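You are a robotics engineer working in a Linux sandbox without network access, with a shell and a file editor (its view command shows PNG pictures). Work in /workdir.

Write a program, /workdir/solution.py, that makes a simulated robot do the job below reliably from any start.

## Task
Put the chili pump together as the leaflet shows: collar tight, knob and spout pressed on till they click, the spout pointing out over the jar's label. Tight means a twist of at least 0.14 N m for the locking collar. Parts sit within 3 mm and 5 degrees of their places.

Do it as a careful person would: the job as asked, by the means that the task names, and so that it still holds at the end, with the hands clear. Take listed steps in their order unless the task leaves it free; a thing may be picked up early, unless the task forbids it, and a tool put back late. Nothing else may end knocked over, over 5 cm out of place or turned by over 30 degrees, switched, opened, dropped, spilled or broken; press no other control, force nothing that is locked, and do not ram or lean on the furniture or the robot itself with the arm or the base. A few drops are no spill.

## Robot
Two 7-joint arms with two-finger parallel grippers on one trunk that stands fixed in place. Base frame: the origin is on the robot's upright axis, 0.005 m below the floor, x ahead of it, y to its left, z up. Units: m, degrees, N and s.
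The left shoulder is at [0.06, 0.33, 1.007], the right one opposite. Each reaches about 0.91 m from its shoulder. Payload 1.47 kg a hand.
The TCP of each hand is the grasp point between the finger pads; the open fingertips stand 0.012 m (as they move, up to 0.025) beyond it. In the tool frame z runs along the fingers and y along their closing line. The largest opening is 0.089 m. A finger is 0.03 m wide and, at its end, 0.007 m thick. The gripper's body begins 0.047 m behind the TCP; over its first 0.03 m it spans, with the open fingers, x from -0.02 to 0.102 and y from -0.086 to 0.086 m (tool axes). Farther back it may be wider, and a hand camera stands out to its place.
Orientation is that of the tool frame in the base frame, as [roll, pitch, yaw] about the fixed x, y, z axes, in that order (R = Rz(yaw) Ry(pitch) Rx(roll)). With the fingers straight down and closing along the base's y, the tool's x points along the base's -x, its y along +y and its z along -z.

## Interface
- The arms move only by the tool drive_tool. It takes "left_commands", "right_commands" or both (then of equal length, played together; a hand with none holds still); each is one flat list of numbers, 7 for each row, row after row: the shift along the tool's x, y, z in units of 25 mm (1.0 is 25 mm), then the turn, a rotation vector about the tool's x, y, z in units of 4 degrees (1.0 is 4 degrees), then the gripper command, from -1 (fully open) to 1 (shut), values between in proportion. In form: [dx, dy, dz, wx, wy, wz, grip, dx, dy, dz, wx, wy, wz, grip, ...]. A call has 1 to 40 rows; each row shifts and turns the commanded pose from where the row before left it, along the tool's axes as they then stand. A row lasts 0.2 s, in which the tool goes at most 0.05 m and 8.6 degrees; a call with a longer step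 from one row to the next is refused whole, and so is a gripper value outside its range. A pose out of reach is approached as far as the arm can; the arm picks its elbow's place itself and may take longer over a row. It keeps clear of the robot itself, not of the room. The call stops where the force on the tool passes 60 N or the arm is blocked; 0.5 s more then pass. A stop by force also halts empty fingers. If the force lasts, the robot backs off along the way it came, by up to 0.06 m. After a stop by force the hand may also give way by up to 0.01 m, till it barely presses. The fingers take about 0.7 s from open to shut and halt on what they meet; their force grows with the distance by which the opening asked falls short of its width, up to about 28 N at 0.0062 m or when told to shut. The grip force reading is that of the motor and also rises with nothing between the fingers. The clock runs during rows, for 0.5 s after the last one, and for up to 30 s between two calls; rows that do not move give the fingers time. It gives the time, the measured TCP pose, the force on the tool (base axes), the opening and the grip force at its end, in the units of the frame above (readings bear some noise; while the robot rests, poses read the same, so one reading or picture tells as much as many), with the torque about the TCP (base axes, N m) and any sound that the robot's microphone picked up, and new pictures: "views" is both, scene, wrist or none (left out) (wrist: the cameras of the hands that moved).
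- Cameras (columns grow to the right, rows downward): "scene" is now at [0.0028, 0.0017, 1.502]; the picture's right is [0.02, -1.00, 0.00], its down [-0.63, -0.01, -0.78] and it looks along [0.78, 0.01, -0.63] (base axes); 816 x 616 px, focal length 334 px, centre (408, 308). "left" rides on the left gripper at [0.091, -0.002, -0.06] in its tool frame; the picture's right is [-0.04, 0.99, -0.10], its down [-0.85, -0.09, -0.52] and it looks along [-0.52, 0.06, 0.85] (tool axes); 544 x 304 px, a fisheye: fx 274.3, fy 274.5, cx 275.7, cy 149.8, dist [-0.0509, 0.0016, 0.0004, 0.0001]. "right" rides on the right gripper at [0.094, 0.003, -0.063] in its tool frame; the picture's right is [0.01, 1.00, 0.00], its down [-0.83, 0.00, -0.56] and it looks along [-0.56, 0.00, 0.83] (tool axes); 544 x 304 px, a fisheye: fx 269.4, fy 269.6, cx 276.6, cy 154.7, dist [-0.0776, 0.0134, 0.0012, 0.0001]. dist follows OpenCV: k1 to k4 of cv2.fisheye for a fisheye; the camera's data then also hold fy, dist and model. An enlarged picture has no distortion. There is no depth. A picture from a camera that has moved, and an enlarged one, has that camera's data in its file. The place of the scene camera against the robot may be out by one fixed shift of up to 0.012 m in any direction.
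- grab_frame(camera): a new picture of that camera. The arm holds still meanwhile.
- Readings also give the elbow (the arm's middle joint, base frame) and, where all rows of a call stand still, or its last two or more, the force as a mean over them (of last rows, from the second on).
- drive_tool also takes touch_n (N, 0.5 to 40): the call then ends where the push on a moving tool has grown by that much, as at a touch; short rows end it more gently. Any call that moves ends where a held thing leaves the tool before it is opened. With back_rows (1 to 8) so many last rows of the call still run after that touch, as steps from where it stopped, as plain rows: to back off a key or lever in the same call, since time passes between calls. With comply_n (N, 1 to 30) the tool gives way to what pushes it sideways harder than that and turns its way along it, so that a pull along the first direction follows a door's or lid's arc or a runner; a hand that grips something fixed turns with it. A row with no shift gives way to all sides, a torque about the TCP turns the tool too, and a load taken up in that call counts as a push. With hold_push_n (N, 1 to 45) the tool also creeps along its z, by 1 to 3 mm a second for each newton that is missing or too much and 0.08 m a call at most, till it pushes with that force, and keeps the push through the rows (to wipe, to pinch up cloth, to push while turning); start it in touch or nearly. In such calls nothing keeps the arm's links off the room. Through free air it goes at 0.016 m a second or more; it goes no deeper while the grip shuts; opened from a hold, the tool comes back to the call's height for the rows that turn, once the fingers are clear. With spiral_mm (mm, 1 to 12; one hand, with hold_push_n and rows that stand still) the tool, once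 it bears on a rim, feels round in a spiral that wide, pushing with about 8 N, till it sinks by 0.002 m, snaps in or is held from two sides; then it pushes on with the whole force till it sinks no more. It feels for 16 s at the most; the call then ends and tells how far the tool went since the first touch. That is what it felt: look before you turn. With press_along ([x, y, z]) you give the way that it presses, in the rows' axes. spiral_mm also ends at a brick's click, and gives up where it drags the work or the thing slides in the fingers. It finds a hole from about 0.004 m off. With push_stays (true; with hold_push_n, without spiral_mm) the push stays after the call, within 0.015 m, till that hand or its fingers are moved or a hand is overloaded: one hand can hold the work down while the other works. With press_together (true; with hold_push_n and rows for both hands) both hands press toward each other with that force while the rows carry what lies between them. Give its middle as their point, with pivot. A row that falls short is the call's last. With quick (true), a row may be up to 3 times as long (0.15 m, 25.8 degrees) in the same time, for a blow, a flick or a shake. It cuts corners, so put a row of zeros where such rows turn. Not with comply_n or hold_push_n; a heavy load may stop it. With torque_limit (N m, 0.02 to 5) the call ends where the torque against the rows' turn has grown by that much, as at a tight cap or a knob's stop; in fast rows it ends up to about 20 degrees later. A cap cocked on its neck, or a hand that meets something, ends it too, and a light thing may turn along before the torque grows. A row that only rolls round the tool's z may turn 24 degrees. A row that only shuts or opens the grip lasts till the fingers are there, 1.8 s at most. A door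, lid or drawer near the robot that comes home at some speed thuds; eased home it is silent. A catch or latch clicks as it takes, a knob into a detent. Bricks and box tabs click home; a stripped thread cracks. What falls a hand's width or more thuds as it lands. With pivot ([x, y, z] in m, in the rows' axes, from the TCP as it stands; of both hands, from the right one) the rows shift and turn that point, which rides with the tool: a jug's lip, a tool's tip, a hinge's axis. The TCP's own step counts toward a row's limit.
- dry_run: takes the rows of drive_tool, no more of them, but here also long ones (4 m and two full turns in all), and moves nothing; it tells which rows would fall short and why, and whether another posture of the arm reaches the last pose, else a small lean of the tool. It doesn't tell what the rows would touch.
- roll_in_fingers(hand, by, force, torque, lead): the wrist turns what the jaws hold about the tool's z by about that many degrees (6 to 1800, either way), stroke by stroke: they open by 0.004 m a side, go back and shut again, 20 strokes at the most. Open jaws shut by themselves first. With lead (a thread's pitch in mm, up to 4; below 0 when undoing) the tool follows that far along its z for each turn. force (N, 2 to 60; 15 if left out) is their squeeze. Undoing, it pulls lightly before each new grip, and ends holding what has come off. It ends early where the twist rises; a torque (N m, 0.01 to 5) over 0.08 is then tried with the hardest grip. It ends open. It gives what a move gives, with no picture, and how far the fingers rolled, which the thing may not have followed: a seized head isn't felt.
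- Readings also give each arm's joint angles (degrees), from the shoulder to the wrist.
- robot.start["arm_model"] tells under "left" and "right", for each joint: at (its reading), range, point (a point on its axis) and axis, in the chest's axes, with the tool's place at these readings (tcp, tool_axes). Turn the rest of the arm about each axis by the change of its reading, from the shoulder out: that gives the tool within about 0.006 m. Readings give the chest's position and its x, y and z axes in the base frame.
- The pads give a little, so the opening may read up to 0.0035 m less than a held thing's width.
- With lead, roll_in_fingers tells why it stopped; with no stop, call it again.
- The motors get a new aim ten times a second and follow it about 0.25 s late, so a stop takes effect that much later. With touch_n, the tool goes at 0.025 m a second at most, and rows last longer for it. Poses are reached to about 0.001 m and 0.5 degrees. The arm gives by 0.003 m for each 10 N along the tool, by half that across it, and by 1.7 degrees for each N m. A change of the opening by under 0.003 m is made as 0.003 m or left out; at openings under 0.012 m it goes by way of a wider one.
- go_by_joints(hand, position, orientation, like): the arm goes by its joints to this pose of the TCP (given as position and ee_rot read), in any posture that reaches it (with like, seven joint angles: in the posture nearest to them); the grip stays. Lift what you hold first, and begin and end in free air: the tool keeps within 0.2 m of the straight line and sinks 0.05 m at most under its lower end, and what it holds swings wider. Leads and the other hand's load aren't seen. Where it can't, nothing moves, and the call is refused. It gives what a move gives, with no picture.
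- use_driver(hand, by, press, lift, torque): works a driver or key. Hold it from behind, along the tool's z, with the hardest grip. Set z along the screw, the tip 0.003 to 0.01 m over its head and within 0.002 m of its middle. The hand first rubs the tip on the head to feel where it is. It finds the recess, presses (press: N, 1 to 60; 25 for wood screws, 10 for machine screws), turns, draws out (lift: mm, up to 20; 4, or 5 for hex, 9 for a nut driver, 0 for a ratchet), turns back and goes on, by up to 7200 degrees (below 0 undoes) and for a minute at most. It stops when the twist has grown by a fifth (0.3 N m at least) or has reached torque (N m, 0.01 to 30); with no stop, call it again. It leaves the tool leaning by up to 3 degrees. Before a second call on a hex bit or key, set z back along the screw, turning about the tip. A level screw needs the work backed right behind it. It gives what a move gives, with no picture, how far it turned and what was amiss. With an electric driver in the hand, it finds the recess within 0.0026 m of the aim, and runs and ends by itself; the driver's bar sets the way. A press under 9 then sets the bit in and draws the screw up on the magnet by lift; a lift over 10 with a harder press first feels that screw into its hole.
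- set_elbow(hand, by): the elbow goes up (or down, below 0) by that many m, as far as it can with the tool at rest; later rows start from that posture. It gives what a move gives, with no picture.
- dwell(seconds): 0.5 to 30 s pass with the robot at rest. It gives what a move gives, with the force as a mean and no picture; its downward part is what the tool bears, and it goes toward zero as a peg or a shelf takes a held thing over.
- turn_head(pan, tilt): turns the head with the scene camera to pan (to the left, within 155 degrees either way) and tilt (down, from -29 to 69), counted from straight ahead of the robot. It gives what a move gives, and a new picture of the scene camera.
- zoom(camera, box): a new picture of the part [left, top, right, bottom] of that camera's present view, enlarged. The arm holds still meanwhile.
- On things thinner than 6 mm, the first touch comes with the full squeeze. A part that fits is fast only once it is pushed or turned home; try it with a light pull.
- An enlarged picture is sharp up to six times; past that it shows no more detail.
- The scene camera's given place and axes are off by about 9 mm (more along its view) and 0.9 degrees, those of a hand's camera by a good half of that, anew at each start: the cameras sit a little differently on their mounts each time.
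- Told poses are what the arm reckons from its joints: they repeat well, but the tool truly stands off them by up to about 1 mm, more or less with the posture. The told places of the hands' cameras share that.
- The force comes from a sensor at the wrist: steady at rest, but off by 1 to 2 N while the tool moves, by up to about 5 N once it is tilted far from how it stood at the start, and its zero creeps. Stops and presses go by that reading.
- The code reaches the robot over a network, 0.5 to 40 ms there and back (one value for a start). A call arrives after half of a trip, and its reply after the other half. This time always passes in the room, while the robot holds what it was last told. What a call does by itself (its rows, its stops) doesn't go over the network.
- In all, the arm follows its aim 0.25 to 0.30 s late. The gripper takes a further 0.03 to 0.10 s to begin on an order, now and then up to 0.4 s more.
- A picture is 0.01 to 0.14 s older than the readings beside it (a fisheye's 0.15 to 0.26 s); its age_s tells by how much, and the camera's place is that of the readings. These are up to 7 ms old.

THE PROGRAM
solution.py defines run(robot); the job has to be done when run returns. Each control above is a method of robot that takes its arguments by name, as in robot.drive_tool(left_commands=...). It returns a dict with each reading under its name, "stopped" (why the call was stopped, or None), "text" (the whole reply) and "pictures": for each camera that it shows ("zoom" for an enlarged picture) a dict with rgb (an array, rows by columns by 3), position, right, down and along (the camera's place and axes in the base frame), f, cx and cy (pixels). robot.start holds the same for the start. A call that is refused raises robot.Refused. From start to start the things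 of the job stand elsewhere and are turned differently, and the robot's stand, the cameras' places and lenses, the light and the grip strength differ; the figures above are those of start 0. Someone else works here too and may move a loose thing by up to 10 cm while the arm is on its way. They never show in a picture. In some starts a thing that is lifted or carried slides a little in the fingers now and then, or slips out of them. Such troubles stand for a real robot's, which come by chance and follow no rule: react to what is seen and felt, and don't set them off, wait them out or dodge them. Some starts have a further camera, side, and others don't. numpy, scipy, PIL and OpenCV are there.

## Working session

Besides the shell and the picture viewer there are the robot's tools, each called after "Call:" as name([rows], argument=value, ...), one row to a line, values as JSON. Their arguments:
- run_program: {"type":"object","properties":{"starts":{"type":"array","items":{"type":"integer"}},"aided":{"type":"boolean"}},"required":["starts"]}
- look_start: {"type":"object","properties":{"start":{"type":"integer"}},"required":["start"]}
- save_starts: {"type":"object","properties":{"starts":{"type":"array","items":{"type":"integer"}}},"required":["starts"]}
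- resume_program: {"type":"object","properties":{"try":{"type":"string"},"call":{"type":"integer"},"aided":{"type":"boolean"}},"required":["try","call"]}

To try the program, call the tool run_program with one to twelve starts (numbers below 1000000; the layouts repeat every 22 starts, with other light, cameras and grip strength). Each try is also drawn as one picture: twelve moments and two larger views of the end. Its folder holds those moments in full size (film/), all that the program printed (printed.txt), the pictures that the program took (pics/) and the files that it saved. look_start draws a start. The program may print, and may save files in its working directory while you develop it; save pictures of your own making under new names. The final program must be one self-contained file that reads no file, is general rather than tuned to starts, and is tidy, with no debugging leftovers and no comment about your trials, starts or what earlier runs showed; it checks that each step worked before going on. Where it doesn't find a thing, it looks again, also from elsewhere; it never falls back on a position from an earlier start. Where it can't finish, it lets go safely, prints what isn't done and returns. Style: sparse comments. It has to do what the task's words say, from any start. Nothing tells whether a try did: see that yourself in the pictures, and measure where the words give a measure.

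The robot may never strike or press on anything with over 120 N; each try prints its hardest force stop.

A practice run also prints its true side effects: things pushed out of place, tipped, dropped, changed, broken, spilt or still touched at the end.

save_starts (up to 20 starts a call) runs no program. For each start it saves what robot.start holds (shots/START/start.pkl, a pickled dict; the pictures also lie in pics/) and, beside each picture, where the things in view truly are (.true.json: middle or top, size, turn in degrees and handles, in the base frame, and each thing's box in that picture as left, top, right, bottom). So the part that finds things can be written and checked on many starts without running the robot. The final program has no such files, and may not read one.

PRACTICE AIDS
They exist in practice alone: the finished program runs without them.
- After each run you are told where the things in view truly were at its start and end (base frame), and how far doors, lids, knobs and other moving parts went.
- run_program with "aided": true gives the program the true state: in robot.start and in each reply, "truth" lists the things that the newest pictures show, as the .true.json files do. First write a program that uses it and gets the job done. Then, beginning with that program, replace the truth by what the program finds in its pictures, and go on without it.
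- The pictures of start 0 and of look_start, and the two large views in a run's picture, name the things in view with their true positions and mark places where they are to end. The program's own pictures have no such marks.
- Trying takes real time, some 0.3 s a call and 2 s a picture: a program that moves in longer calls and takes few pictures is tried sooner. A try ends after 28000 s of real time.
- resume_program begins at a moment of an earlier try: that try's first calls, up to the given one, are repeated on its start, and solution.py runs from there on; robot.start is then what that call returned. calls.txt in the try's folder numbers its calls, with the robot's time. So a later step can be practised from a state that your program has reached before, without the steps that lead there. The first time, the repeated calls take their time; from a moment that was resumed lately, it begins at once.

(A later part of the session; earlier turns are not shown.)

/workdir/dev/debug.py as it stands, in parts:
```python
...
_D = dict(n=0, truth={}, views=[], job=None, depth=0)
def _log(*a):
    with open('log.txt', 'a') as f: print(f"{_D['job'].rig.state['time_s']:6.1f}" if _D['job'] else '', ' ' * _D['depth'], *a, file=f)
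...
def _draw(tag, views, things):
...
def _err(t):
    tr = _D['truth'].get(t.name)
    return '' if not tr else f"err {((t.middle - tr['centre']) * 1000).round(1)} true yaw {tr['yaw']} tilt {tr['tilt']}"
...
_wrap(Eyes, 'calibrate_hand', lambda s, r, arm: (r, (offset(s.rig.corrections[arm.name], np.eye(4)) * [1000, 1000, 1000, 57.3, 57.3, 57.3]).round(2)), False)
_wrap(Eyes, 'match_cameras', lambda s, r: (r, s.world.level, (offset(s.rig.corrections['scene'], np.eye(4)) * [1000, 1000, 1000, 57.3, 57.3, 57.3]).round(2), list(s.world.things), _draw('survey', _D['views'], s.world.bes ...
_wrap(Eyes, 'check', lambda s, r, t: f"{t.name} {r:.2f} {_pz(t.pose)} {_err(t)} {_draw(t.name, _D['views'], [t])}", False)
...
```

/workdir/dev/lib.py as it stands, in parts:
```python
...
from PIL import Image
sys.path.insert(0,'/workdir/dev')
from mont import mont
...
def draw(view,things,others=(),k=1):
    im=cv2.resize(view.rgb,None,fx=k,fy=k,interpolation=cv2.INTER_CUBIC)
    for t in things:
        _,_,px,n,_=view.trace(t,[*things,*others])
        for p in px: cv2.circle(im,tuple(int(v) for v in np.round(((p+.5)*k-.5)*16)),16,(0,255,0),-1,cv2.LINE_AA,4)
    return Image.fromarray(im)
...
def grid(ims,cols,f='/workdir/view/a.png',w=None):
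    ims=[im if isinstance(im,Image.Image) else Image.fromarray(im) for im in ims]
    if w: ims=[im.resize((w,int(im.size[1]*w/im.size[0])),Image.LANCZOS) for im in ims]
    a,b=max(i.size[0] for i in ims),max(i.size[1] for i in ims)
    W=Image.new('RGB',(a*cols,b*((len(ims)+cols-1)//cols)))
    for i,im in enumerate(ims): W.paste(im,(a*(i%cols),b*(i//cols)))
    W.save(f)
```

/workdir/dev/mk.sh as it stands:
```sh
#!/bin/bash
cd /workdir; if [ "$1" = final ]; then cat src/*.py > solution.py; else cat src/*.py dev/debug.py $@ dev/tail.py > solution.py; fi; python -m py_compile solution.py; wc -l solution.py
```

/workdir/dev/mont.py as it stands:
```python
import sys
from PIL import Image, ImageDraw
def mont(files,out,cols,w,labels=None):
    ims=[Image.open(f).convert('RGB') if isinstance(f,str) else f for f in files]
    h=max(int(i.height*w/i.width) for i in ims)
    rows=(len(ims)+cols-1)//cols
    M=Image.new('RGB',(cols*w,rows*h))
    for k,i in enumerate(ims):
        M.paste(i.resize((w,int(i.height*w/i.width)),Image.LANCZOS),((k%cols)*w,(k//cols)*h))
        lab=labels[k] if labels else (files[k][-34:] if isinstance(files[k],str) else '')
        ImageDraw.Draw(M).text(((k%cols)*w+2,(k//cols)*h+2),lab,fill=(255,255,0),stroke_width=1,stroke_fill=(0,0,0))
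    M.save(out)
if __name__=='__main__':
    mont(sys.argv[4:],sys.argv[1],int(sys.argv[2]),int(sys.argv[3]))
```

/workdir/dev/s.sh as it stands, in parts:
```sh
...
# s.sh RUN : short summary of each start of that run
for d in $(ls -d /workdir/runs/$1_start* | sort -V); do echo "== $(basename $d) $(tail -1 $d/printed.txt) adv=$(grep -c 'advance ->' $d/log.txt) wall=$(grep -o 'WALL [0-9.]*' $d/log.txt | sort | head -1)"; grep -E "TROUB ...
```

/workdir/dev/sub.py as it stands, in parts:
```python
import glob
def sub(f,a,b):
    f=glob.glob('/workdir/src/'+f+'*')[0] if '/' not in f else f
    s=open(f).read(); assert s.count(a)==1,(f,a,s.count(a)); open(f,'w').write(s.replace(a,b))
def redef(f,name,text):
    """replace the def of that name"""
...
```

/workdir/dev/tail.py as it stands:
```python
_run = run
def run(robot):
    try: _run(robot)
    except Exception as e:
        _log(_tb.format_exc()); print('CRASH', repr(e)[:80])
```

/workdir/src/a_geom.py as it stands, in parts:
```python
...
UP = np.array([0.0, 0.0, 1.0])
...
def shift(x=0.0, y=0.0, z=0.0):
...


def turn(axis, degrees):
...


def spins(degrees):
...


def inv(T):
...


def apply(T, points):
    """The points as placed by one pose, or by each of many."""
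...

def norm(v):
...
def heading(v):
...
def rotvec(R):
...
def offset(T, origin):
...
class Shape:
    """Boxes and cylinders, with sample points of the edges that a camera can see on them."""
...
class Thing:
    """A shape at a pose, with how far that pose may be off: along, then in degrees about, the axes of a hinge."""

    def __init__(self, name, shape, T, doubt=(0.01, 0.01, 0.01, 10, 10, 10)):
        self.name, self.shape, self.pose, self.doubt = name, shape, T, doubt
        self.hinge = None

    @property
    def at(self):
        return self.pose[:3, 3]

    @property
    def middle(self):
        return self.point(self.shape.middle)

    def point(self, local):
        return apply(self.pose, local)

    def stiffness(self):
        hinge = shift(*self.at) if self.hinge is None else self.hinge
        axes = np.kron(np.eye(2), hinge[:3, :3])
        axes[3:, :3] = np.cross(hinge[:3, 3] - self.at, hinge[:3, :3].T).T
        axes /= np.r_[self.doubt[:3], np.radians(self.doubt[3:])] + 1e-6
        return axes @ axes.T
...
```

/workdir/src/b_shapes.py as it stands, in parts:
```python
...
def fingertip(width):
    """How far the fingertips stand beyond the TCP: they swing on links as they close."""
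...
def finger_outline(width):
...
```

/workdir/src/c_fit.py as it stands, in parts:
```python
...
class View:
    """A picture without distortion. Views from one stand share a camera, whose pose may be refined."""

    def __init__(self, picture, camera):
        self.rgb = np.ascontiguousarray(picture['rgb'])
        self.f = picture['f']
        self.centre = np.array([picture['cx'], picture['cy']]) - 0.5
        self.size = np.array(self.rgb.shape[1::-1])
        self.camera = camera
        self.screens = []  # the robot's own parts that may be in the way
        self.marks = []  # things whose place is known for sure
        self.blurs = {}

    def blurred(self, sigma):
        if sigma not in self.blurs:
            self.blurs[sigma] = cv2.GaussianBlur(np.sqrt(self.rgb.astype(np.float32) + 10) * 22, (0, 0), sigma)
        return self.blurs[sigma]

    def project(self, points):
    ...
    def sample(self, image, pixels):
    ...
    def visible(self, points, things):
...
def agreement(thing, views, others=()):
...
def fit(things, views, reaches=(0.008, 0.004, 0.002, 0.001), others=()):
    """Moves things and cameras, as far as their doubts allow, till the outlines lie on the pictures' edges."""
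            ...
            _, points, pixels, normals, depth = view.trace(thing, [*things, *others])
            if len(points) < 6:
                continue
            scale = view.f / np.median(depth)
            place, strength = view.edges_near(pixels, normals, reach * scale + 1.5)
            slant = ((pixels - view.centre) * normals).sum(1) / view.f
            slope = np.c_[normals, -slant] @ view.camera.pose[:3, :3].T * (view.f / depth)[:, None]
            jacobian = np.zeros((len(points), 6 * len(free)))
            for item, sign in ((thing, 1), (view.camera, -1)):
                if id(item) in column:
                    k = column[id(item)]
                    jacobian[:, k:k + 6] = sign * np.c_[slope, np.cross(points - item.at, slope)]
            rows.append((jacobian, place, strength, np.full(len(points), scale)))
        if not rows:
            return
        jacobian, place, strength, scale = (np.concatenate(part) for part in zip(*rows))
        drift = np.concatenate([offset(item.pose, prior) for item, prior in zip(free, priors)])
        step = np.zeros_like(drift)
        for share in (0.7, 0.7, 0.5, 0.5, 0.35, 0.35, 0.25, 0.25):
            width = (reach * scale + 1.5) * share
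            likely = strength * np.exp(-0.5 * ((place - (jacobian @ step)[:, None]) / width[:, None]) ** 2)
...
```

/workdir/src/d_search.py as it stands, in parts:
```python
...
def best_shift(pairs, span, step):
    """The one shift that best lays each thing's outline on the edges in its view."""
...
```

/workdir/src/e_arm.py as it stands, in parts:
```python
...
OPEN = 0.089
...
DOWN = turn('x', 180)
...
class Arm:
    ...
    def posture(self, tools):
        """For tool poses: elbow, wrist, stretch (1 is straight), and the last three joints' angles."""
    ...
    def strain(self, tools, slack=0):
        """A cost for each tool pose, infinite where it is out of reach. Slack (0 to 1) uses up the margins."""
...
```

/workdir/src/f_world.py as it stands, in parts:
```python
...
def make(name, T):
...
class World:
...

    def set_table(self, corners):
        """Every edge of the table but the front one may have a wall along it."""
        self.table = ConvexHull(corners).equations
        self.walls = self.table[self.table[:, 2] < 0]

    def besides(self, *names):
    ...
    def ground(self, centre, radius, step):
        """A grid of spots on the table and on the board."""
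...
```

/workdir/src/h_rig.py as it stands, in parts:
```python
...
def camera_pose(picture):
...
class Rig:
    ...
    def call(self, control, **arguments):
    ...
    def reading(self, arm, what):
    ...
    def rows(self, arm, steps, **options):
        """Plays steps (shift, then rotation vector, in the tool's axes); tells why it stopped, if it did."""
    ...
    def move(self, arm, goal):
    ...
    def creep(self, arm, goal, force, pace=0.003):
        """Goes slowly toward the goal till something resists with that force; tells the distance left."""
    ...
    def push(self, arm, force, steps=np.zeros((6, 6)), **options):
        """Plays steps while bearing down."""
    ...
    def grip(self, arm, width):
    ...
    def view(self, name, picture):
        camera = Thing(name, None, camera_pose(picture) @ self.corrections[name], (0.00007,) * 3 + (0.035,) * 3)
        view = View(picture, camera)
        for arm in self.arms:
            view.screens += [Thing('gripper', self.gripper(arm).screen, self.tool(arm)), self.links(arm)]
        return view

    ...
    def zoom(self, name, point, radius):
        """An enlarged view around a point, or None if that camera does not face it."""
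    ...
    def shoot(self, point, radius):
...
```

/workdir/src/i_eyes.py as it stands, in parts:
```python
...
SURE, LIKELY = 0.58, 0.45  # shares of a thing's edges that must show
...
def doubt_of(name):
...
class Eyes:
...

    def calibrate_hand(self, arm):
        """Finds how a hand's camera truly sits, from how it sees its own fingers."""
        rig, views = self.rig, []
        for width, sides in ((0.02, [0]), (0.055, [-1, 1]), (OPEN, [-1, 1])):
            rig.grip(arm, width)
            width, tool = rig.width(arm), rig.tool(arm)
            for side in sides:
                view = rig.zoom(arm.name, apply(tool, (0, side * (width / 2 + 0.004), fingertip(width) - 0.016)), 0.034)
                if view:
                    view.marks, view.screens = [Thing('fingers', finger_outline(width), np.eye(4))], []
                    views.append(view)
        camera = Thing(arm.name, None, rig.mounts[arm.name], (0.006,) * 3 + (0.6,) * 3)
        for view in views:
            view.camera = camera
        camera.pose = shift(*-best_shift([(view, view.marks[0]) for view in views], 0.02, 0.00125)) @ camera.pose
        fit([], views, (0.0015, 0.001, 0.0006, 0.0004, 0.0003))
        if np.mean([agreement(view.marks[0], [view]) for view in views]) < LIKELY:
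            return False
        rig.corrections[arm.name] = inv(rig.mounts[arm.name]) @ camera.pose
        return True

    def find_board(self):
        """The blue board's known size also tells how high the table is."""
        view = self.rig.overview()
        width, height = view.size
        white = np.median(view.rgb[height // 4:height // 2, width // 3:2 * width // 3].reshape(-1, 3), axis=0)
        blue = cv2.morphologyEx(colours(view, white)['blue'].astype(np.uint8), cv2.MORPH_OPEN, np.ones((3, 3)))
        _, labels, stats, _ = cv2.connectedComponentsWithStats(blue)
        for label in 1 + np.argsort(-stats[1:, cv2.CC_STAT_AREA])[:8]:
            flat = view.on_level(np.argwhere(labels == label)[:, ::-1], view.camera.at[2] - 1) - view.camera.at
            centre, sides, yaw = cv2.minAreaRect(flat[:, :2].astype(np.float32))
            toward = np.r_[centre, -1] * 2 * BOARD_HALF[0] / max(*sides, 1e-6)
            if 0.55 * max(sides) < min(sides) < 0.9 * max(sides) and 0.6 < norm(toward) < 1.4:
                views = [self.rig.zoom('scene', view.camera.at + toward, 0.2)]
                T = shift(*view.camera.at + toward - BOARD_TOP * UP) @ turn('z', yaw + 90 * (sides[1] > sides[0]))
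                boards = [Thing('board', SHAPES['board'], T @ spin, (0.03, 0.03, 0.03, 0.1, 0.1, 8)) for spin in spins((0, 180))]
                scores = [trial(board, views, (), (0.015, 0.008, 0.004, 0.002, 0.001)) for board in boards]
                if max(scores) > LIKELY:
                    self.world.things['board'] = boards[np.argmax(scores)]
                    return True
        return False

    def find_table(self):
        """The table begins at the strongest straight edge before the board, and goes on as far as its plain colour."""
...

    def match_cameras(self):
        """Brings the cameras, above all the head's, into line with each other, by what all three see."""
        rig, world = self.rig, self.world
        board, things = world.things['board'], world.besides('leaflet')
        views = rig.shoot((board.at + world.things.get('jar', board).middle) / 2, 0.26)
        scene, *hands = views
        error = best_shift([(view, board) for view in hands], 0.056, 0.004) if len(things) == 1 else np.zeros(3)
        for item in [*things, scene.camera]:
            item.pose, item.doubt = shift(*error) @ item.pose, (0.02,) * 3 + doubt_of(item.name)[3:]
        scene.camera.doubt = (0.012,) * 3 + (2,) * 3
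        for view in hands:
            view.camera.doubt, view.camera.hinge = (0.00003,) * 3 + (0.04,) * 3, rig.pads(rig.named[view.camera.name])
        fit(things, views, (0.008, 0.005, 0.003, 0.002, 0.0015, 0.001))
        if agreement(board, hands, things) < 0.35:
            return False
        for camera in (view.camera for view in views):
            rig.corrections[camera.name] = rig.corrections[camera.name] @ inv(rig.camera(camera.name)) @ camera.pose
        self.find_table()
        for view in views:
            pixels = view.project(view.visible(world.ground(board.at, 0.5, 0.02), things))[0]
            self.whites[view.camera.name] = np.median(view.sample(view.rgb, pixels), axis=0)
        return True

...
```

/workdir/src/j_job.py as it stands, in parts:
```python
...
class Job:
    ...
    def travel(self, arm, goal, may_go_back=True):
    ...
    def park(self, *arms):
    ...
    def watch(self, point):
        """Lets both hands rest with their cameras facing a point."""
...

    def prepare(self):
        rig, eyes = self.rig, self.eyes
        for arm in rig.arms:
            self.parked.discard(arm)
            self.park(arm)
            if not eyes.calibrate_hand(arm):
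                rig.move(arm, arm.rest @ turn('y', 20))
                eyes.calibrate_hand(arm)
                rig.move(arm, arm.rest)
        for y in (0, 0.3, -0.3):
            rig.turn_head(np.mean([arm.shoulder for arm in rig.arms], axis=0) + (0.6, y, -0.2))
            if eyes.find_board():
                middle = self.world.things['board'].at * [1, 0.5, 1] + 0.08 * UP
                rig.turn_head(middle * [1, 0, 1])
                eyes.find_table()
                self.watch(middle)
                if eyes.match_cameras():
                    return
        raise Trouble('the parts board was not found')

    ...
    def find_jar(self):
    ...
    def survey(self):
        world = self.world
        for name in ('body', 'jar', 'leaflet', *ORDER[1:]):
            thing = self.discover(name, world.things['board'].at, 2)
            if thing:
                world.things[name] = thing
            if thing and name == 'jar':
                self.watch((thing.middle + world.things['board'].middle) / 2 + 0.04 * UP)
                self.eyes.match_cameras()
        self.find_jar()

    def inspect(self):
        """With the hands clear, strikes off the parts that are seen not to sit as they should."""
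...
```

View /workdir/view/a.png

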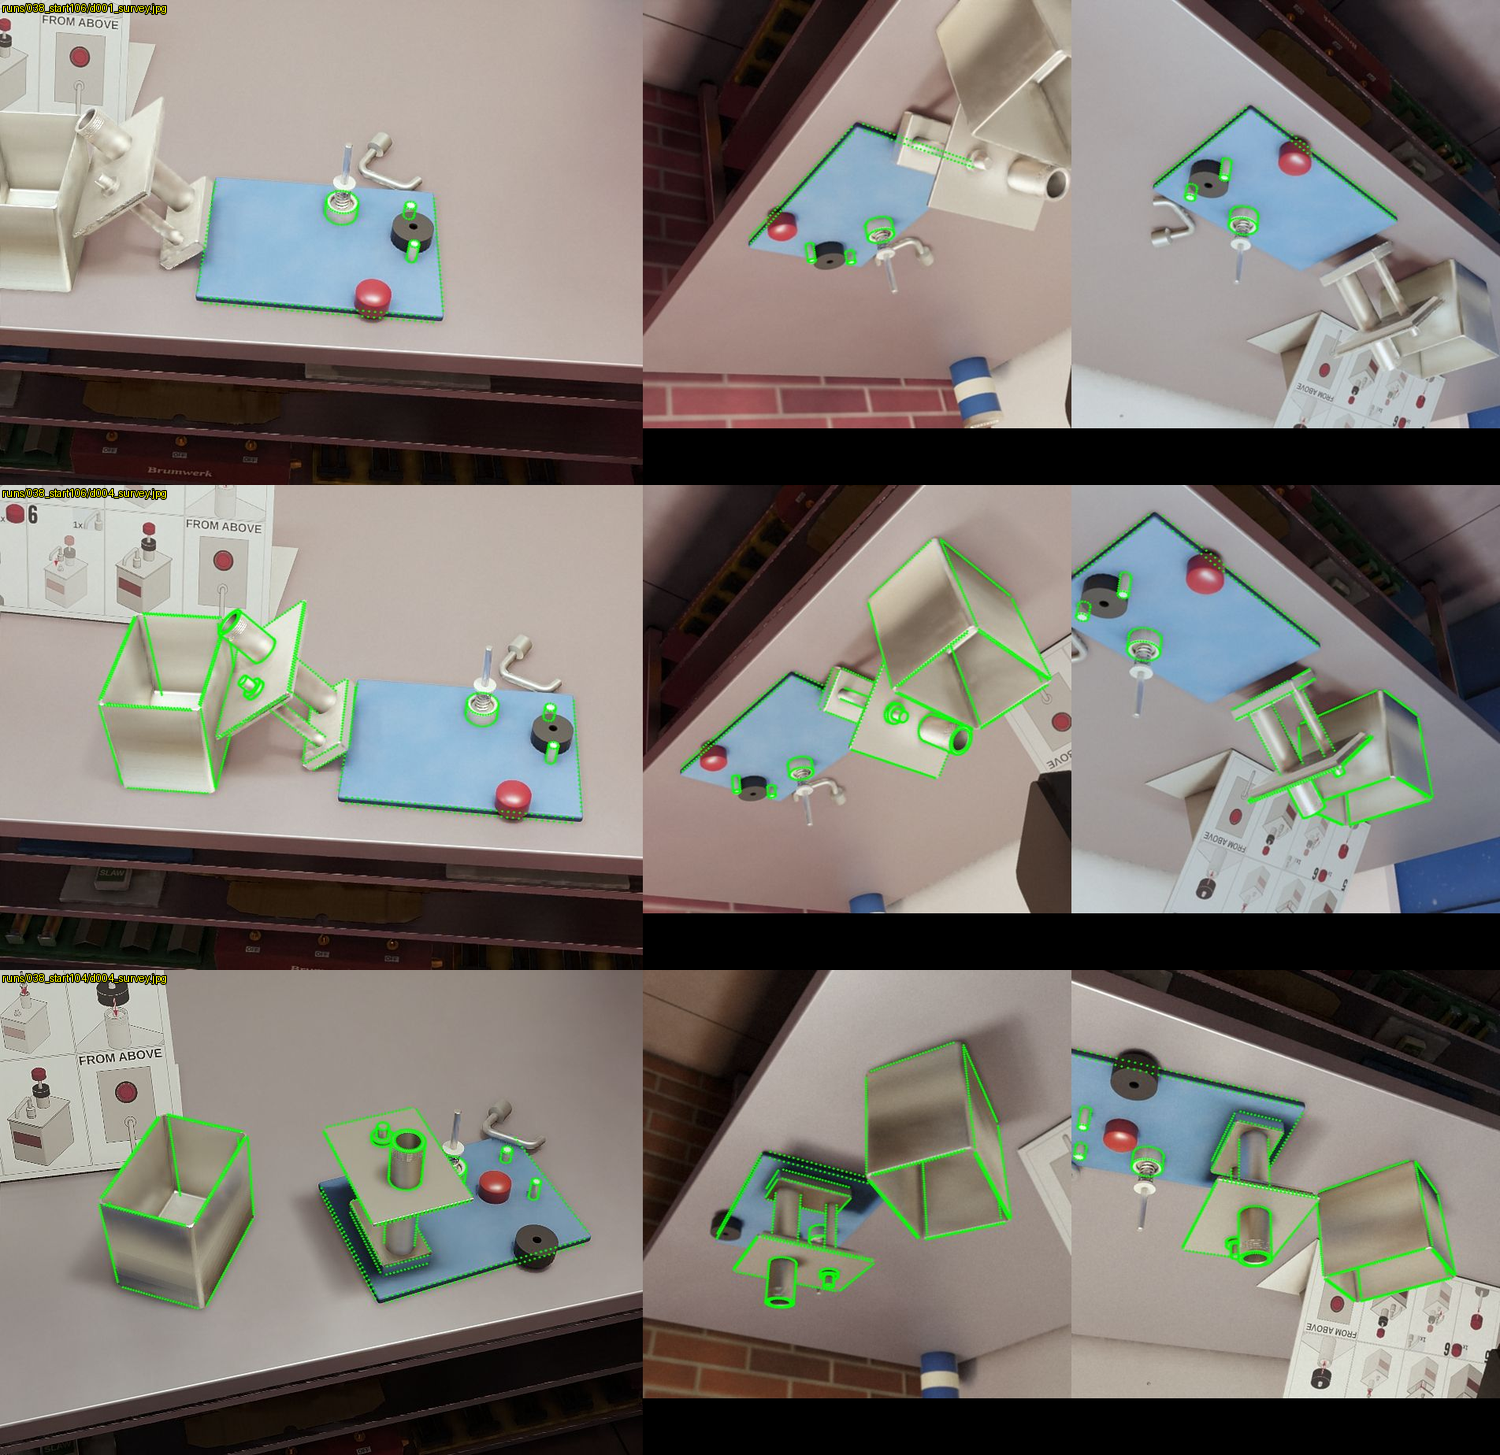

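```bash
cd /workdir; grep -n "camera\.\(at\|pose\)" src/*.py | cut -c1-150; cat > /tmp/e.py <<'E'
import sys,re,glob; sys.path.insert(0,'/workdir/dev')
from sub import *
for f in ('c_','d_'):
    f=glob.glob('/workdir/src/'+f+'*')[0]; s=open(f).read()
    s=re.sub(r'(self|view)\.camera\.at',r'\1.eye',s); s=re.sub(r'(self|view)\.camera\.pose',r'\1.pose',s); open(f,'w').write(s)
f='/workdir/src/i_eyes.py'; s=open(f).read(); open(f,'w').write(s.replace('view.camera.at','view.eye'))
sub('c_','''    """A picture without distortion. Views from one stand share a camera, whose pose may be refined."""

    def __init__(self, picture, camera):
''','''    """A picture without distortion. The camera's pose is reckoned from where it is told to be, and may be refined."""

    def __init__(self, picture, told, camera):
''')
sub('c_','''        self.camera = camera
''','''        self.told, self.camera = told, camera
''')
sub('c_','''    def blurred(self''','''    @property
    def pose(self):
        return self.told @ self.camera.pose

    @property
    def eye(self):
        return self.pose[:3, 3]

    def blurred(self''')
sub('c_','''            for item, sign in ((thing, 1), (view.camera, -1)):
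                if id(item) in column:
                    k = column[id(item)]
                    jacobian[:, k:k + 6] = sign * np.c_[slope, np.cross(points - item.at, slope)]
''','''            for item, at, axes in ((thing, thing.at, np.eye(3)), (view.camera, view.eye, -view.told[:3, :3])):
                if id(item) in column:
                    k = column[id(item)]
                    jacobian[:, k:k + 6] = np.c_[slope @ axes, np.cross(points - at, slope) @ axes]
''')
sub('h_','''        camera = Thing(name, None, camera_pose(picture) @ self.corrections[name], (0.00007,) * 3 + (0.035,) * 3)
        view = View(picture, camera)
''','''        view = View(picture, camera_pose(picture), Thing(name, None, self.corrections[name], (0.00007,) * 3 + (0.035,) * 3))
''')
redef('i_','calibrate_hand','''
    def calibrate_hand(self, arm):
        """Finds how a hand's camera truly sits, from how it sees its own fingers."""
        rig, views = self.rig, []
        camera, mount = Thing(arm.name, None, np.eye(4), (0.006,) * 3 + (0.4,) * 3), rig.mounts[arm.name]
        for width, sides in ((0.02, [0]), (0.055, [-1, 1]), (OPEN, [-1, 1])):
            rig.grip(arm, width)
            width, tool = rig.width(arm), rig.tool(arm)
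            for side in sides:
                view = rig.zoom(arm.name, apply(tool, (0, side * (width / 2 + 0.004), fingertip(width) - 0.016)), 0.034)
                if view:
                    view.told, view.camera, view.screens = mount, camera, []
                    view.marks = [Thing('fingers', finger_outline(width), np.eye(4))]
                    views.append(view)
        camera.pose = shift(*-best_shift([(view, view.marks[0]) for view in views], 0.02, 0.00125) @ mount[:3, :3])
        fit([], views, (0.0015, 0.001, 0.0006, 0.0004, 0.0003))
        if np.mean([agreement(view.marks[0], [view]) for view in views]) < LIKELY:
            return False
        rig.corrections[arm.name] = camera.pose
        return True
''')
redef('i_','match_cameras','''
    def match_cameras(self, more=()):
        """Brings the cameras, above all the head's, into line with each other, by what they see now and in more views."""
        rig, world = self.rig, self.world
        board, things = world.things['board'], world.besides('leaflet')
        views = rig.shoot(world.focus, 0.26)
        scene, *hands = views
        cameras = {view.camera.name: view.camera for view in views}
        error = best_shift([(view, board) for view in hands], 0.056, 0.004) if len(things) == 1 else np.zeros(3)
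        for thing in things:
            thing.pose, thing.doubt = shift(*error) @ thing.pose, (0.02,) * 3 + doubt_of(thing.name)[3:]
        scene.camera.pose, scene.camera.doubt = inv(scene.told) @ shift(*error) @ scene.pose, (0.012,) * 3 + (2,) * 3
        for view in hands:
            view.camera.doubt = (0.00003,) * 3 + (0.3 if more else 0.04,) * 3
            view.camera.hinge = inv(view.told) @ rig.pads(rig.named[view.camera.name])
        for view in more:
            view.camera = cameras.get(view.camera.name, view.camera)
        fit(things, [*views, *more], (0.008, 0.005, 0.003, 0.002, 0.0015, 0.001))
        if agreement(board, hands, things) < 0.35:
            return False
        rig.corrections.update({name: camera.pose for name, camera in cameras.items()})
        self.find_table()
        for view in views:
            pixels = view.project(view.visible(world.ground(board.at, 0.5, 0.02), things))[0]
            self.whites[view.camera.name] = np.median(view.sample(view.rgb, pixels), axis=0)
        return True
''')
sub('f_','''    def set_table(''','''    @property
    def focus(self):
        """The middle of the work."""
        return np.mean([self.things[name].middle for name in ('board', 'jar') if name in self.things], axis=0)

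    def set_table(''')
sub('j_',"self.watch((thing.middle + world.things['board'].middle) / 2 + 0.04 * UP)","self.watch(world.focus + 0.04 * UP)")
sub('j_','''    def prepare(self):''','''    def look_round(self, arm):
        """Views with the hand pointing at the work and rolled to either side: they tell how its camera is tilted."""
        point, views = self.world.focus, []
        side = np.sign(arm.posture(arm.rest)[5])
        aims = np.array([shift(*point) @ turn('z', heading(point - arm.shoulder)) @ turn('y', -lean) @ DOWN
                         @ shift(z=-0.26 / np.cos(np.radians(lean))) for lean in range(15, 50, 5)])
        with contextlib.suppress(Trouble):
            for tool in aims[arm.strain(aims).argmin()] @ spins(side * np.array([100, 0, -100])):
                self.travel(arm, tool)
                views.append(self.rig.zoom(arm.name, point, 0.26))
        self.park(arm)
        return [view for view in views if view]

    def prepare(self):''')
E
python /tmp/e.py
cat > dev/rec2.py <<'E'
def run(robot):
    j = Job(robot); j.prepare(); j.survey(); rig = j.rig
    more = [v for arm in rig.arms for v in j.look_round(arm)]
    views = rig.shoot(j.world.focus, 0.26)
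    pk = lambda v: dict(name=v.camera.name, rgb=cv2.imencode('.png', v.rgb)[1], f=v.f, cx=v.centre[0] + .5, cy=v.centre[1] + .5, told=v.told,
                        screens=[(s.name, s.shape.frames, s.shape.halves, s.shape.round, s.pose) for s in v.screens])
    _p.dump(dict(views=[pk(v) for v in views], more=[pk(v) for v in more], corrections=dict(rig.corrections), things={n: t.pose for n, t in j.world.things.items()},
                 pads={a.name: rig.pads(a) for a in rig.arms}, truth=_D['truth']), open('rec.pkl', 'wb'))
    for t in j.world.besides(): _log('before', t.name, _err(t))
    j.eyes.match_cameras(more)
    _draw('more', more, j.world.besides())
    for t in j.world.besides(): _log('after', t.name, _err(t))
    _log([(offset(c, np.eye(4)) * [1000, 1000, 1000, 57.3, 57.3, 57.3]).round(2) for c in rig.corrections.values()])
E
dev/mk.sh dev/rec2.py; grep -n "camera\.\(at\|pose\)" src/*.py | cut -c1-150
```

```text
src/c_fit.py:24:        p = (np.asarray(points) - self.camera.at) @ self.camera.pose[:3, :3]
src/c_fit.py:30:        return np.concatenate([flat, np.ones_like(flat[..., :1])], -1) @ self.camera.pose[:3, :3].T
src/c_fit.py:34:        return self.camera.at + rays * ((z - self.camera.at[2]) / np.minimum(rays[..., 2], -1e-3))[..., None]
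src/c_fit.py:48:            points = points[~thing.hides(points, self.camera.at, -0.0002)]
src/c_fit.py:53:        eye = apply(inv(thing.pose), self.camera.at)
src/c_fit.py:62:                keep = keep[~other.hides(points[keep], self.camera.at, -0.0002)]
src/c_fit.py:113:            slope = np.c_[normals, -slant] @ view.camera.pose[:3, :3].T * (view.f / depth)[:, None]
src/d_search.py:32:    axes = view.camera.pose[:3, :3] * [view.f, view.f, 1]
src/d_search.py:34:               for a, b in zip((moves @ axes).T, ((points[some] - view.camera.at) @ axes).T))
src/d_search.py:44:        spread = np.clip(1.5 * step * view.f / norm(thing.at - view.camera.at), 2, 20)
src/i_eyes.py:29:    stands = [view.camera.pose for view in views]
src/i_eyes.py:33:        view.camera.pose = stand
src/i_eyes.py:56:        camera.pose = shift(*-best_shift([(view, view.marks[0]) for view in views], 0.02, 0.00125)) @ camera.pose
src/i_eyes.py:60:        rig.corrections[arm.name] = inv(rig.mounts[arm.name]) @ camera.pose
src/i_eyes.py:71:            flat = view.on_level(np.argwhere(labels == label)[:, ::-1], view.camera.at[2] - 1) - view.camera.at
src/i_eyes.py:75:                views = [self.rig.zoom('scene', view.camera.at + toward, 0.2)]
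src/i_eyes.py:76:                T = shift(*view.camera.at + toward - BOARD_TOP * UP) @ turn('z', yaw + 90 * (sides[1] > sides[0]))
src/i_eyes.py:91:            seen[seen] = ~screen.hides(spots[seen], view.camera.at, 0.01)
src/i_eyes.py:126:            rig.corrections[camera.name] = rig.corrections[camera.name] @ inv(rig.camera(camera.name)) @ camera.pose
src/i_eyes.py:225:                facing = unit(view.camera.at - points.mean(0)) @ jar.pose[:3, 1] * -side
2225 solution.py
src/c_fit.py:20:        return self.told @ self.camera.pose
src/i_eyes.py:29:    stands = [view.camera.pose for view in views]
src/i_eyes.py:33:        view.camera.pose = stand
src/i_eyes.py:55:        camera.pose = shift(*-best_shift([(view, view.marks[0]) for view in views], 0.02, 0.00125) @ mount[:3, :3])
src/i_eyes.py:59:        rig.corrections[arm.name] = camera.pose
src/i_eyes.py:119:        scene.camera.pose, scene.camera.doubt = inv(scene.told) @ shift(*error) @ scene.pose, (0.012,) * 3 + (2,) * 3
src/i_eyes.py:128:        rig.corrections.update({name: camera.pose for name, camera in cameras.items()})
```

Call:
run_program(starts=[106,104], aided=true)

```text
start 106: the program ran to its end; ended at 193 s after 127 calls; force stops 0; side effects: none; picture: runs/039_start106/film.png
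truly, at the start (base frame, m): pump jar middle [0.683, 0.198, 0.799], turned 87.0 degrees; pump body middle [0.696, 0.085, 0.816], turned -93.0 degrees; pump plunger middle [0.723, -0.132, 0.796], turned -21.0 degrees; locking collar middle [0.684, -0.205, 0.756], turned 107.0 degrees; plunger knob middle [0.594, -0.154, 0.758], turned 114.0 degrees; pump spout middle [0.8, -0.198, 0.745], turned 150.0 degrees; pump parts board middle [0.68, -0.108, 0.754], turned -95.0 degrees
truly, at the end (base frame, m): pump jar middle [0.683, 0.198, 0.799], turned 87.0 degrees; pump body middle [0.696, 0.085, 0.816], turned -93.0 degrees; pump plunger middle [0.723, -0.132, 0.796], turned -21.0 degrees; locking collar middle [0.684, -0.205, 0.756], turned 107.0 degrees; plunger knob middle [0.594, -0.154, 0.758], turned 114.0 degrees; pump spout middle [0.8, -0.198, 0.745], turned 150.0 degrees
CRASH TypeError('<lambda>() takes 2 positional arguments but 3 were given')

start 104: the program ran to its end; ended at 187 s after 129 calls; force stops 0; side effects: none; picture: runs/039_start104/film.png
truly, at the start (base frame, m): pump jar middle [0.658, 0.128, 0.804], turned 70.0 degrees; pump body middle [0.664, -0.09, 0.832], turned 108.0 degrees; pump plunger middle [0.755, -0.165, 0.801], turned 8.0 degrees; locking collar middle [0.64, -0.242, 0.761], turned -79.0 degrees; plunger knob middle [0.729, -0.212, 0.763], turned 64.0 degrees; pump spout middle [0.834, -0.253, 0.755], turned -28.0 degrees; pump parts board middle [0.706, -0.161, 0.759], turned -71.0 degrees
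truly, at the end (base frame, m): pump jar middle [0.658, 0.128, 0.804], turned 70.0 degrees; pump body middle [0.664, -0.09, 0.832], turned 108.0 degrees; pump plunger middle [0.755, -0.165, 0.801], turned 8.0 degrees; locking collar middle [0.64, -0.242, 0.761], turned -79.0 degrees; plunger knob middle [0.729, -0.212, 0.763], turned 64.0 degrees; pump spout middle [0.834, -0.253, 0.755], turned -28.0 degrees
CRASH TypeError('<lambda>() takes 2 positional arguments but 3 were given')
```

```bash
cd /workdir; for s in 106 104; do grep -E "calibrate|before|after|array\(\[.*array|TROUBLE|Error" runs/039_start$s/log.txt | sed -E 's/ +/ /g; s/true.*//' | cut -c1-220; done; python dev/mont.py view/a.png 1 1900 runs/039_start106/d*_more* runs/039_start104/d*_more*
```

```text
 22.0 calibrate_hand -> (True, array([ 3.87, -0.14, -0.46, -0.49, 0.41, 0.5 ])) 0.6s
 44.7 calibrate_hand -> (True, array([-2.6 , -2.18, -1.32, -0.41, -0.18, -0.03])) 0.5s
 191.0 before board err [-0.7 -1.5 4.7] 
 191.0 before body err [ 0.8 -1.8 4. ] 
 191.0 before jar err [ 1.5 -2.1 3.1] 
 191.0 before leaflet 
 191.0 before plunger err [-0.5 -1.4 6.7] 
 191.0 before collar err [ 0.5 -0.6 5.5] 
 191.0 before knob err [ 0.2 -1. 4.9] 
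 191.0 before spout err [-0.1 -0.8 5.5] 
 if after: _log(name, '->', after(self, r, *a), f'{_t.process_time() - t0:.1f}s')
TypeError: <lambda>() takes 2 positional arguments but 3 were given
 22.2 calibrate_hand -> (True, array([ 1.99, -0.34, 6.36, -0.09, 0.15, 0.21])) 0.6s
 45.9 calibrate_hand -> (True, array([-0.79, -1.52, -4.74, -0.38, 0.35, -0.26])) 0.5s
 185.7 before board err [ 0.7 -0.9 1.9] 
 185.7 before body err [ 1.2 -0.8 3.3] 
 185.7 before jar err [ 2.7 -2.1 0.4] 
 185.7 before leaflet 
 185.7 before plunger err [ 3.1 -0.4 2. ] 
 185.7 before collar err [ 1.9 -0. 2.1] 
 185.7 before knob err [ 0.6 -0.3 2.3] 
 185.7 before spout err [ 1.6 0.9 -4.6] 
 if after: _log(name, '->', after(self, r, *a), f'{_t.process_time() - t0:.1f}s')
TypeError: <lambda>() takes 2 positional arguments but 3 were givenTraceback (most recent call last):
  File "/workdir/dev/mont.py", line 14, in <module>
    mont(sys.argv[4:],sys.argv[1],int(sys.argv[2]),int(sys.argv[3]))
    ~~~~^^^^^^^^^^^^^^^^^^^^^^^^^^^^^^^^^^^^^^^^^^^^^^^^^^^^^^^^^^^^
  File "/workdir/dev/mont.py", line 4, in mont
    ims=[Image.open(f).convert('RGB') if isinstance(f,str) else f for f in files]
         ~~~~~~~~~~^^^
    fp = builtins.open(filename, "rb")
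FileNotFoundError: [Errno 2] No such file or directory: 'runs/039_start106/d*_more*'
```

```bash
cd /workdir; sed -i "s/_wrap(Eyes, 'match_cameras', lambda s, r:/_wrap(Eyes, 'match_cameras', lambda s, r, *a:/" dev/debug.py; dev/mk.sh dev/rec2.py
cat > dev/t6.py <<'E'
from lib import *
def load(f):
    R=pickle.load(open(f,'rb')); cams={n:Thing(n,None,c) for n,c in R['corrections'].items()}
    def un(p):
        v=View(dict(p,rgb=cv2.imdecode(p['rgb'],1)),p['told'],cams[p['name']])
        for n,fr,h,r,T in p['screens']:
            s=Shape(1); s.frames,s.halves,s.round=fr,h,r; v.screens.append(Thing(n,s,T))
        return v
    return R,cams,[un(p) for p in R['views']],[un(p) for p in R['more']]
def one(f,d=.3,dt=.00003,pick=slice(None),reaches=(0.008, 0.005, 0.003, 0.002, 0.0015, 0.001),show=0):
    R,cams,views,more=load(f); things=[make(n,T) for n,T in R['things'].items() if n!='leaflet']
    err=lambda: np.array([(t.middle-R['truth'][t.name]['centre'])*1000 for t in things if t.name in ('jar','body','plunger','collar','knob') and t.name in R['truth']])
    e0=err()
    for t in things: t.doubt=(.02,)*3+doubt_of(t.name)[3:]
    cams['scene'].doubt=(.012,)*3+(2,)*3
    for v in views[1:]: v.camera.doubt=(dt,)*3+(d,)*3; v.camera.hinge=inv(v.told)@R['pads'][v.camera.name]
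    more=more[:3][pick]+more[3:][pick]
    fit(things,views+more,reaches)
    if show: grid([draw(v,things) for v in more],3,w=500)
    return e0,err(),[np.degrees(rotvec(c.pose[:3,:3])) for c in cams.values()][1:],[np.degrees(rotvec(c[:3,:3])) for c in R['corrections'].values()][1:],len(more)
if __name__=='__main__':
    np.set_printoptions(precision=2)
    for f in sorted(glob.glob('/workdir/runs/0[34][90]_start*/rec.pkl')):
        e0,e1,c,c0,n=one(f,show=1); print(f.split('/')[-2],n,e0.mean(0).round(1),norm(e0).max().round(1),'->',e1.mean(0).round(1),norm(e1).max().round(1),*c0,'->',*c)
E
cd dev; python t6.py
```

```text
2225 solution.py
039_start104 6 [ 1.9 -0.7  2. ] 3.7 -> [-0.5  0.  -0. ] 2.1 [0.06 0.24 0.25] [-0.34  0.24 -0.31] -> [0.36 0.11 0.19] [-0.02  0.47 -0.53]
039_start106 6 [ 0.5 -1.4  4.8] 6.8 -> [-0.1 -0.3  0. ] 1.0 [-0.29  0.34  0.58] [-0.38 -0.27 -0.15] -> [0.24 0.33 0.43] [ 0.   -0.19 -0.05]
```

View /workdir/view/a.png

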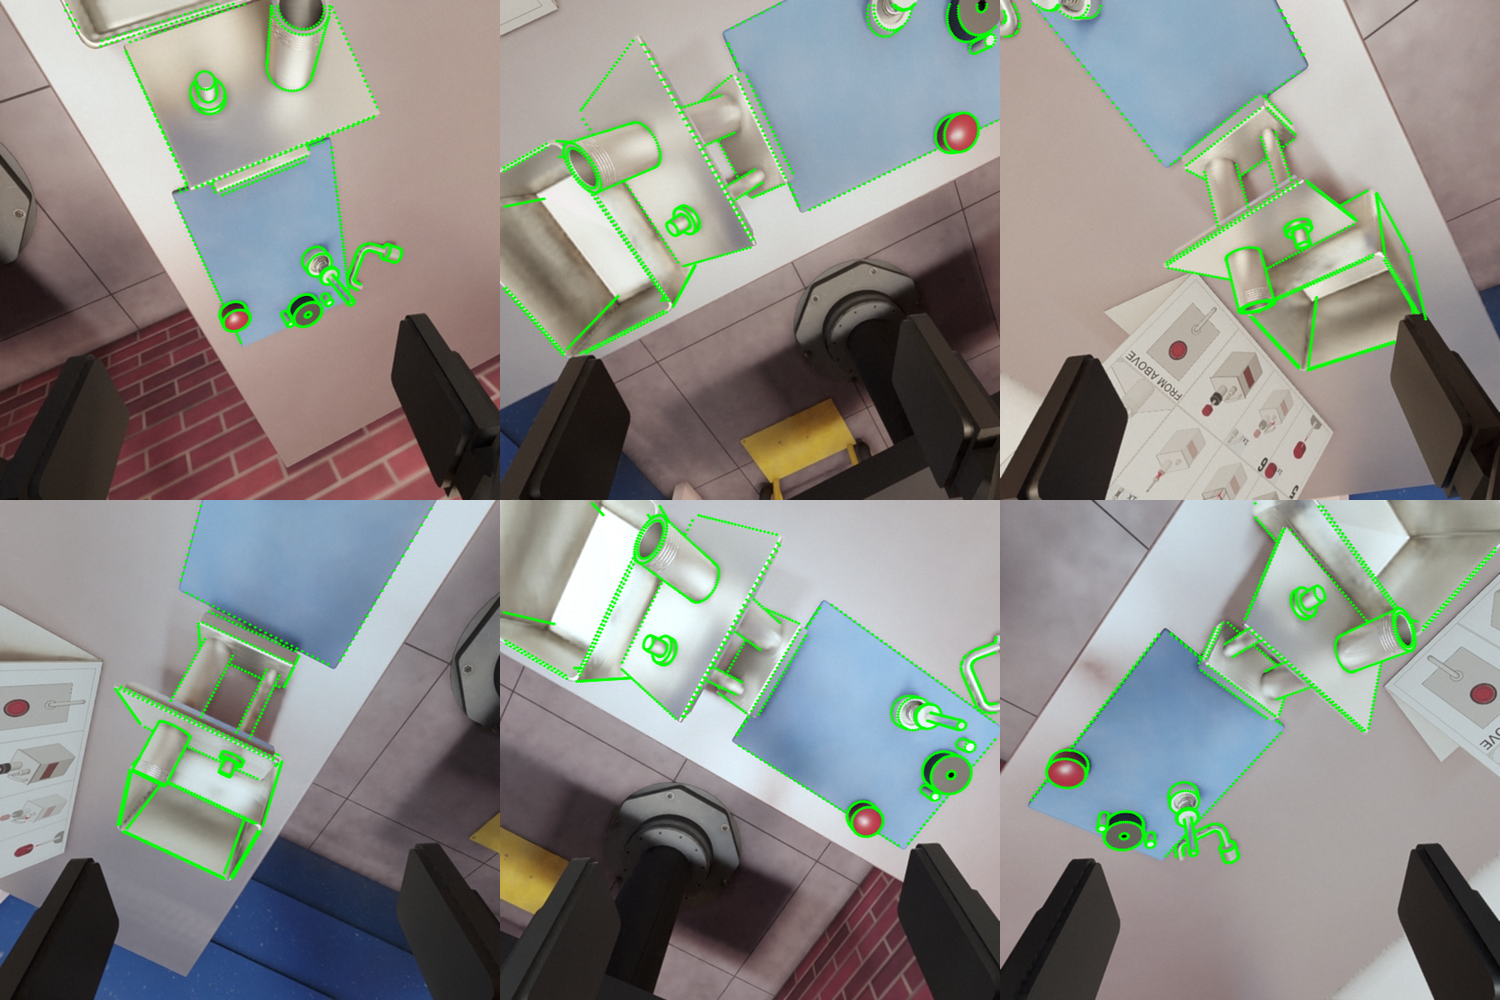

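```bash
cd /workdir; cat > /tmp/e.py <<'E'
import sys,re,glob; sys.path.insert(0,'/workdir/dev')
from sub import *
sub('j_','''                self.eyes.match_cameras()
        self.find_jar()
''','''                self.eyes.match_cameras()
        self.eyes.match_cameras([view for arm in self.rig.arms for view in self.look_round(arm)])
        self.find_jar()
''')
E
python /tmp/e.py
cat > dev/z1.py <<'E'
def run(robot):
    j = Job.__new__(Job); rig = j.rig = Rig.__new__(Rig); rig.robot, rig.state, rig.clicked = robot, dict(robot.start), False
    class A: name = 'left'
    arm = A(); rig.grips = {arm: 1.0}
    def say(tag, r): print(tag, rig.state['time_s'], rig.reading(arm, 'position'), rig.reading(arm, 'force'), r, rig.clicked)
    for f in (20, 30, 37, 39, 40, 41, 42, 43, 44, 45, 45):
        say(f, rig.push(arm, f, np.zeros((8, 6))))
    print(rig.state['text'][:900])
    for n in (3, 6, 10, 16):
        say(('45 rows', n), rig.push(arm, 45, np.zeros((n, 6)), push_stays=True))
        say('dwell', rig.call('dwell', seconds=1)['stopped'])
E
dev/mk.sh dev/z1.py
```

```text
2224 solution.py
```

Call:
resume_program(try="038_start100", call=405, aided=true)

```text
start 100: the program ran to its end; ended at 492 s after 19 calls; force stops 0; side effects: chili knob is still touched; picture: runs/040_start100/film.png
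truly, at the start (base frame, m): pump jar middle [0.653, 0.182, 0.808], turned -117.0 degrees; pump body middle [0.616, -0.024, 0.837], turned 81.0 degrees; pump plunger middle [0.671, -0.123, 0.806], turned 18.0 degrees; locking collar middle [0.59, -0.161, 0.765], turned -81.0 degrees; plunger knob middle [0.74, -0.09, 0.757], turned -1.0 degrees; pump spout middle [0.748, -0.234, 0.754], turned -6.0 degrees
truly, at the end (base frame, m): pump jar middle [0.67, 0.179, 0.808], turned -117.0 degrees; pump body middle [0.671, 0.179, 0.844], turned -117.0 degrees; locking collar middle [0.693, 0.168, 0.92], turned -50.0 degrees; plunger knob middle [0.694, 0.167, 0.974], turned 17.0 degrees; pump spout middle [0.748, -0.234, 0.754], turned -6.0 degrees; pump leaflet middle [0.924, 0.406, 0.878], turned -97.0 degrees; pump parts board middle [0.627, -0.102, 0.763], turned -91.0 degrees
20 455.1 [0.6903 0.1666 1.0112] [-6.2  1.9 19.4] None False
30 457.2 [0.6903 0.1666 1.0111] [-9.7  2.7 30.2] None False
37 459.4 [0.6902 0.1667 1.011 ] [-10.3   3.5  37.9] None False
39 461.5 [0.6902 0.1667 1.0109] [-10.7   3.5  38.9] None False
40 463.6 [0.6903 0.1667 1.0109] [-11.2   3.8  40.1] None False
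41 465.8 [0.6903 0.1669 1.0107] [-11.7   3.   41.2] None False
42 467.9 [0.6904 0.1669 1.0107] [-12.4   3.8  42.3] None False
43 470.1 [0.6904 0.167  1.0107] [-12.7   3.3  43.3] None False
44 472.2 [0.6904 0.1669 1.0107] [-13.3   4.2  44.5] None False
45 474.4 [0.6904 0.167  1.0107] [-13.6   3.5  45.6] None False
45 476.6 [0.6904 0.167  1.0107] [-13.6   3.5  45.7] None False
time_s: 476.6
left_position: [0.6904, 0.167, 1.0107]
left_ee_rot: [179.5, -8.7, 0.2]
left_force: [-13.6, 3.5, 45.7]
left_mean force: [-13.57, 3.41, 45.57]
left_torque: [0.11, 0.66, 0.05]
left_gripper_width: 0.0
left_finger_force: 18.6
left_joint angles: [17.0, 29.6, -2.8, 72.2, -0.4, 69.9, 15.0]
left_elbow: [0.2429, 0.277, 1.2358]
right_position: [0.3382, -0.3298, 1.1471]
right_ee_rot: [-179.6, 30.3, -129.2]
right_force: [0.5, 0.8, 0.2]
right_mean force: [0.38, 0.72, 0.17]
right_torque: [-0.11, 0.07, 0.0]
right_gripper_width: 0.0888
right_finger_force: 0.0
right_joint angles: [-20.0, -49.2, -2.6, 133.7, 26.7, 85.8, 107.9]
right_elbow: [-0.117, -0.268, 1.238]
left joints allow a turn about the tool's z of: [200.0, -170.0]
chest position: [-0.0014, -0.0002, 1.0069]
chest axes: [[1.0, 0.0, 0.0014], [0.0, 1.0, 0.0002], [-0.0014, -0.0002, 1.0]]
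head pan, tilt: [0.2, 48.1]
('45 rows', 3) 477.7 [0.6904 0.167  1.0107] [-13.4   3.2  45.5] None False
dwell 479.2 [0.6904 0.167  1.0107] [-13.4   3.5  45.6] None False
('45 rows', 6) 481.0 [0.6905 0.1669 1.0107] [-13.6   3.3  45.4] None False
dwell 482.5 [0.6905 0.1669 1.0107] [-13.2   3.3  45.6] None False
('45 rows', 10) 485.1 [0.6905 0.1669 1.0107] [-13.2   3.4  45.6] None False
dwell 486.6 [0.6905 0.1669 1.0107] [-13.2   3.4  45.3] None False
('45 rows', 16) 490.3 [0.6905 0.1669 1.0107] [-13.1   3.3  45.5] None False
dwell 491.8 [0.6905 0.1669 1.0107] [-13.    3.5  45.5] None False
```

```bash
cd /workdir; cat > dev/z1.py <<'E'
def run(robot):
    j = Job.__new__(Job); rig = j.rig = Rig.__new__(Rig); rig.robot, rig.state, rig.clicked = robot, dict(robot.start), False
    class A: name = 'left'
    arm = A(); rig.grips = {arm: 1.0}
    def say(tag, r):
        F, M, p = rig.reading(arm, 'force'), rig.reading(arm, 'torque'), rig.reading(arm, 'position')
        print(tag, p, F, 'contact', (p[:2] + np.array([-0.0245 * F[0] - M[1], M[0] - 0.0245 * F[1]]) / F[2]).round(4), r, rig.clicked)
    T = rig.tool(arm)
    rig.move(arm, shift(z=0.006) @ T); rig.move(arm, shift(0.0115, 0, 0.006) @ T); rig.creep(arm, shift(0.0115, 0, -0.006) @ T, 4)
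    for f in (20, 28, 32, 34, 36, 38, 39, 40, 41, 42, 43, 44, 45):
        say(f, rig.push(arm, f, np.zeros((8, 6))))
    for k in range(3):
        T = rig.tool(arm); say('plain', rig.rows(arm, [np.r_[-0.001 * T[2, :3], 0, 0, 0]] * 2 + [np.zeros(6)] * 3))
E
dev/mk.sh dev/z1.py
```

```text
2226 solution.py
```

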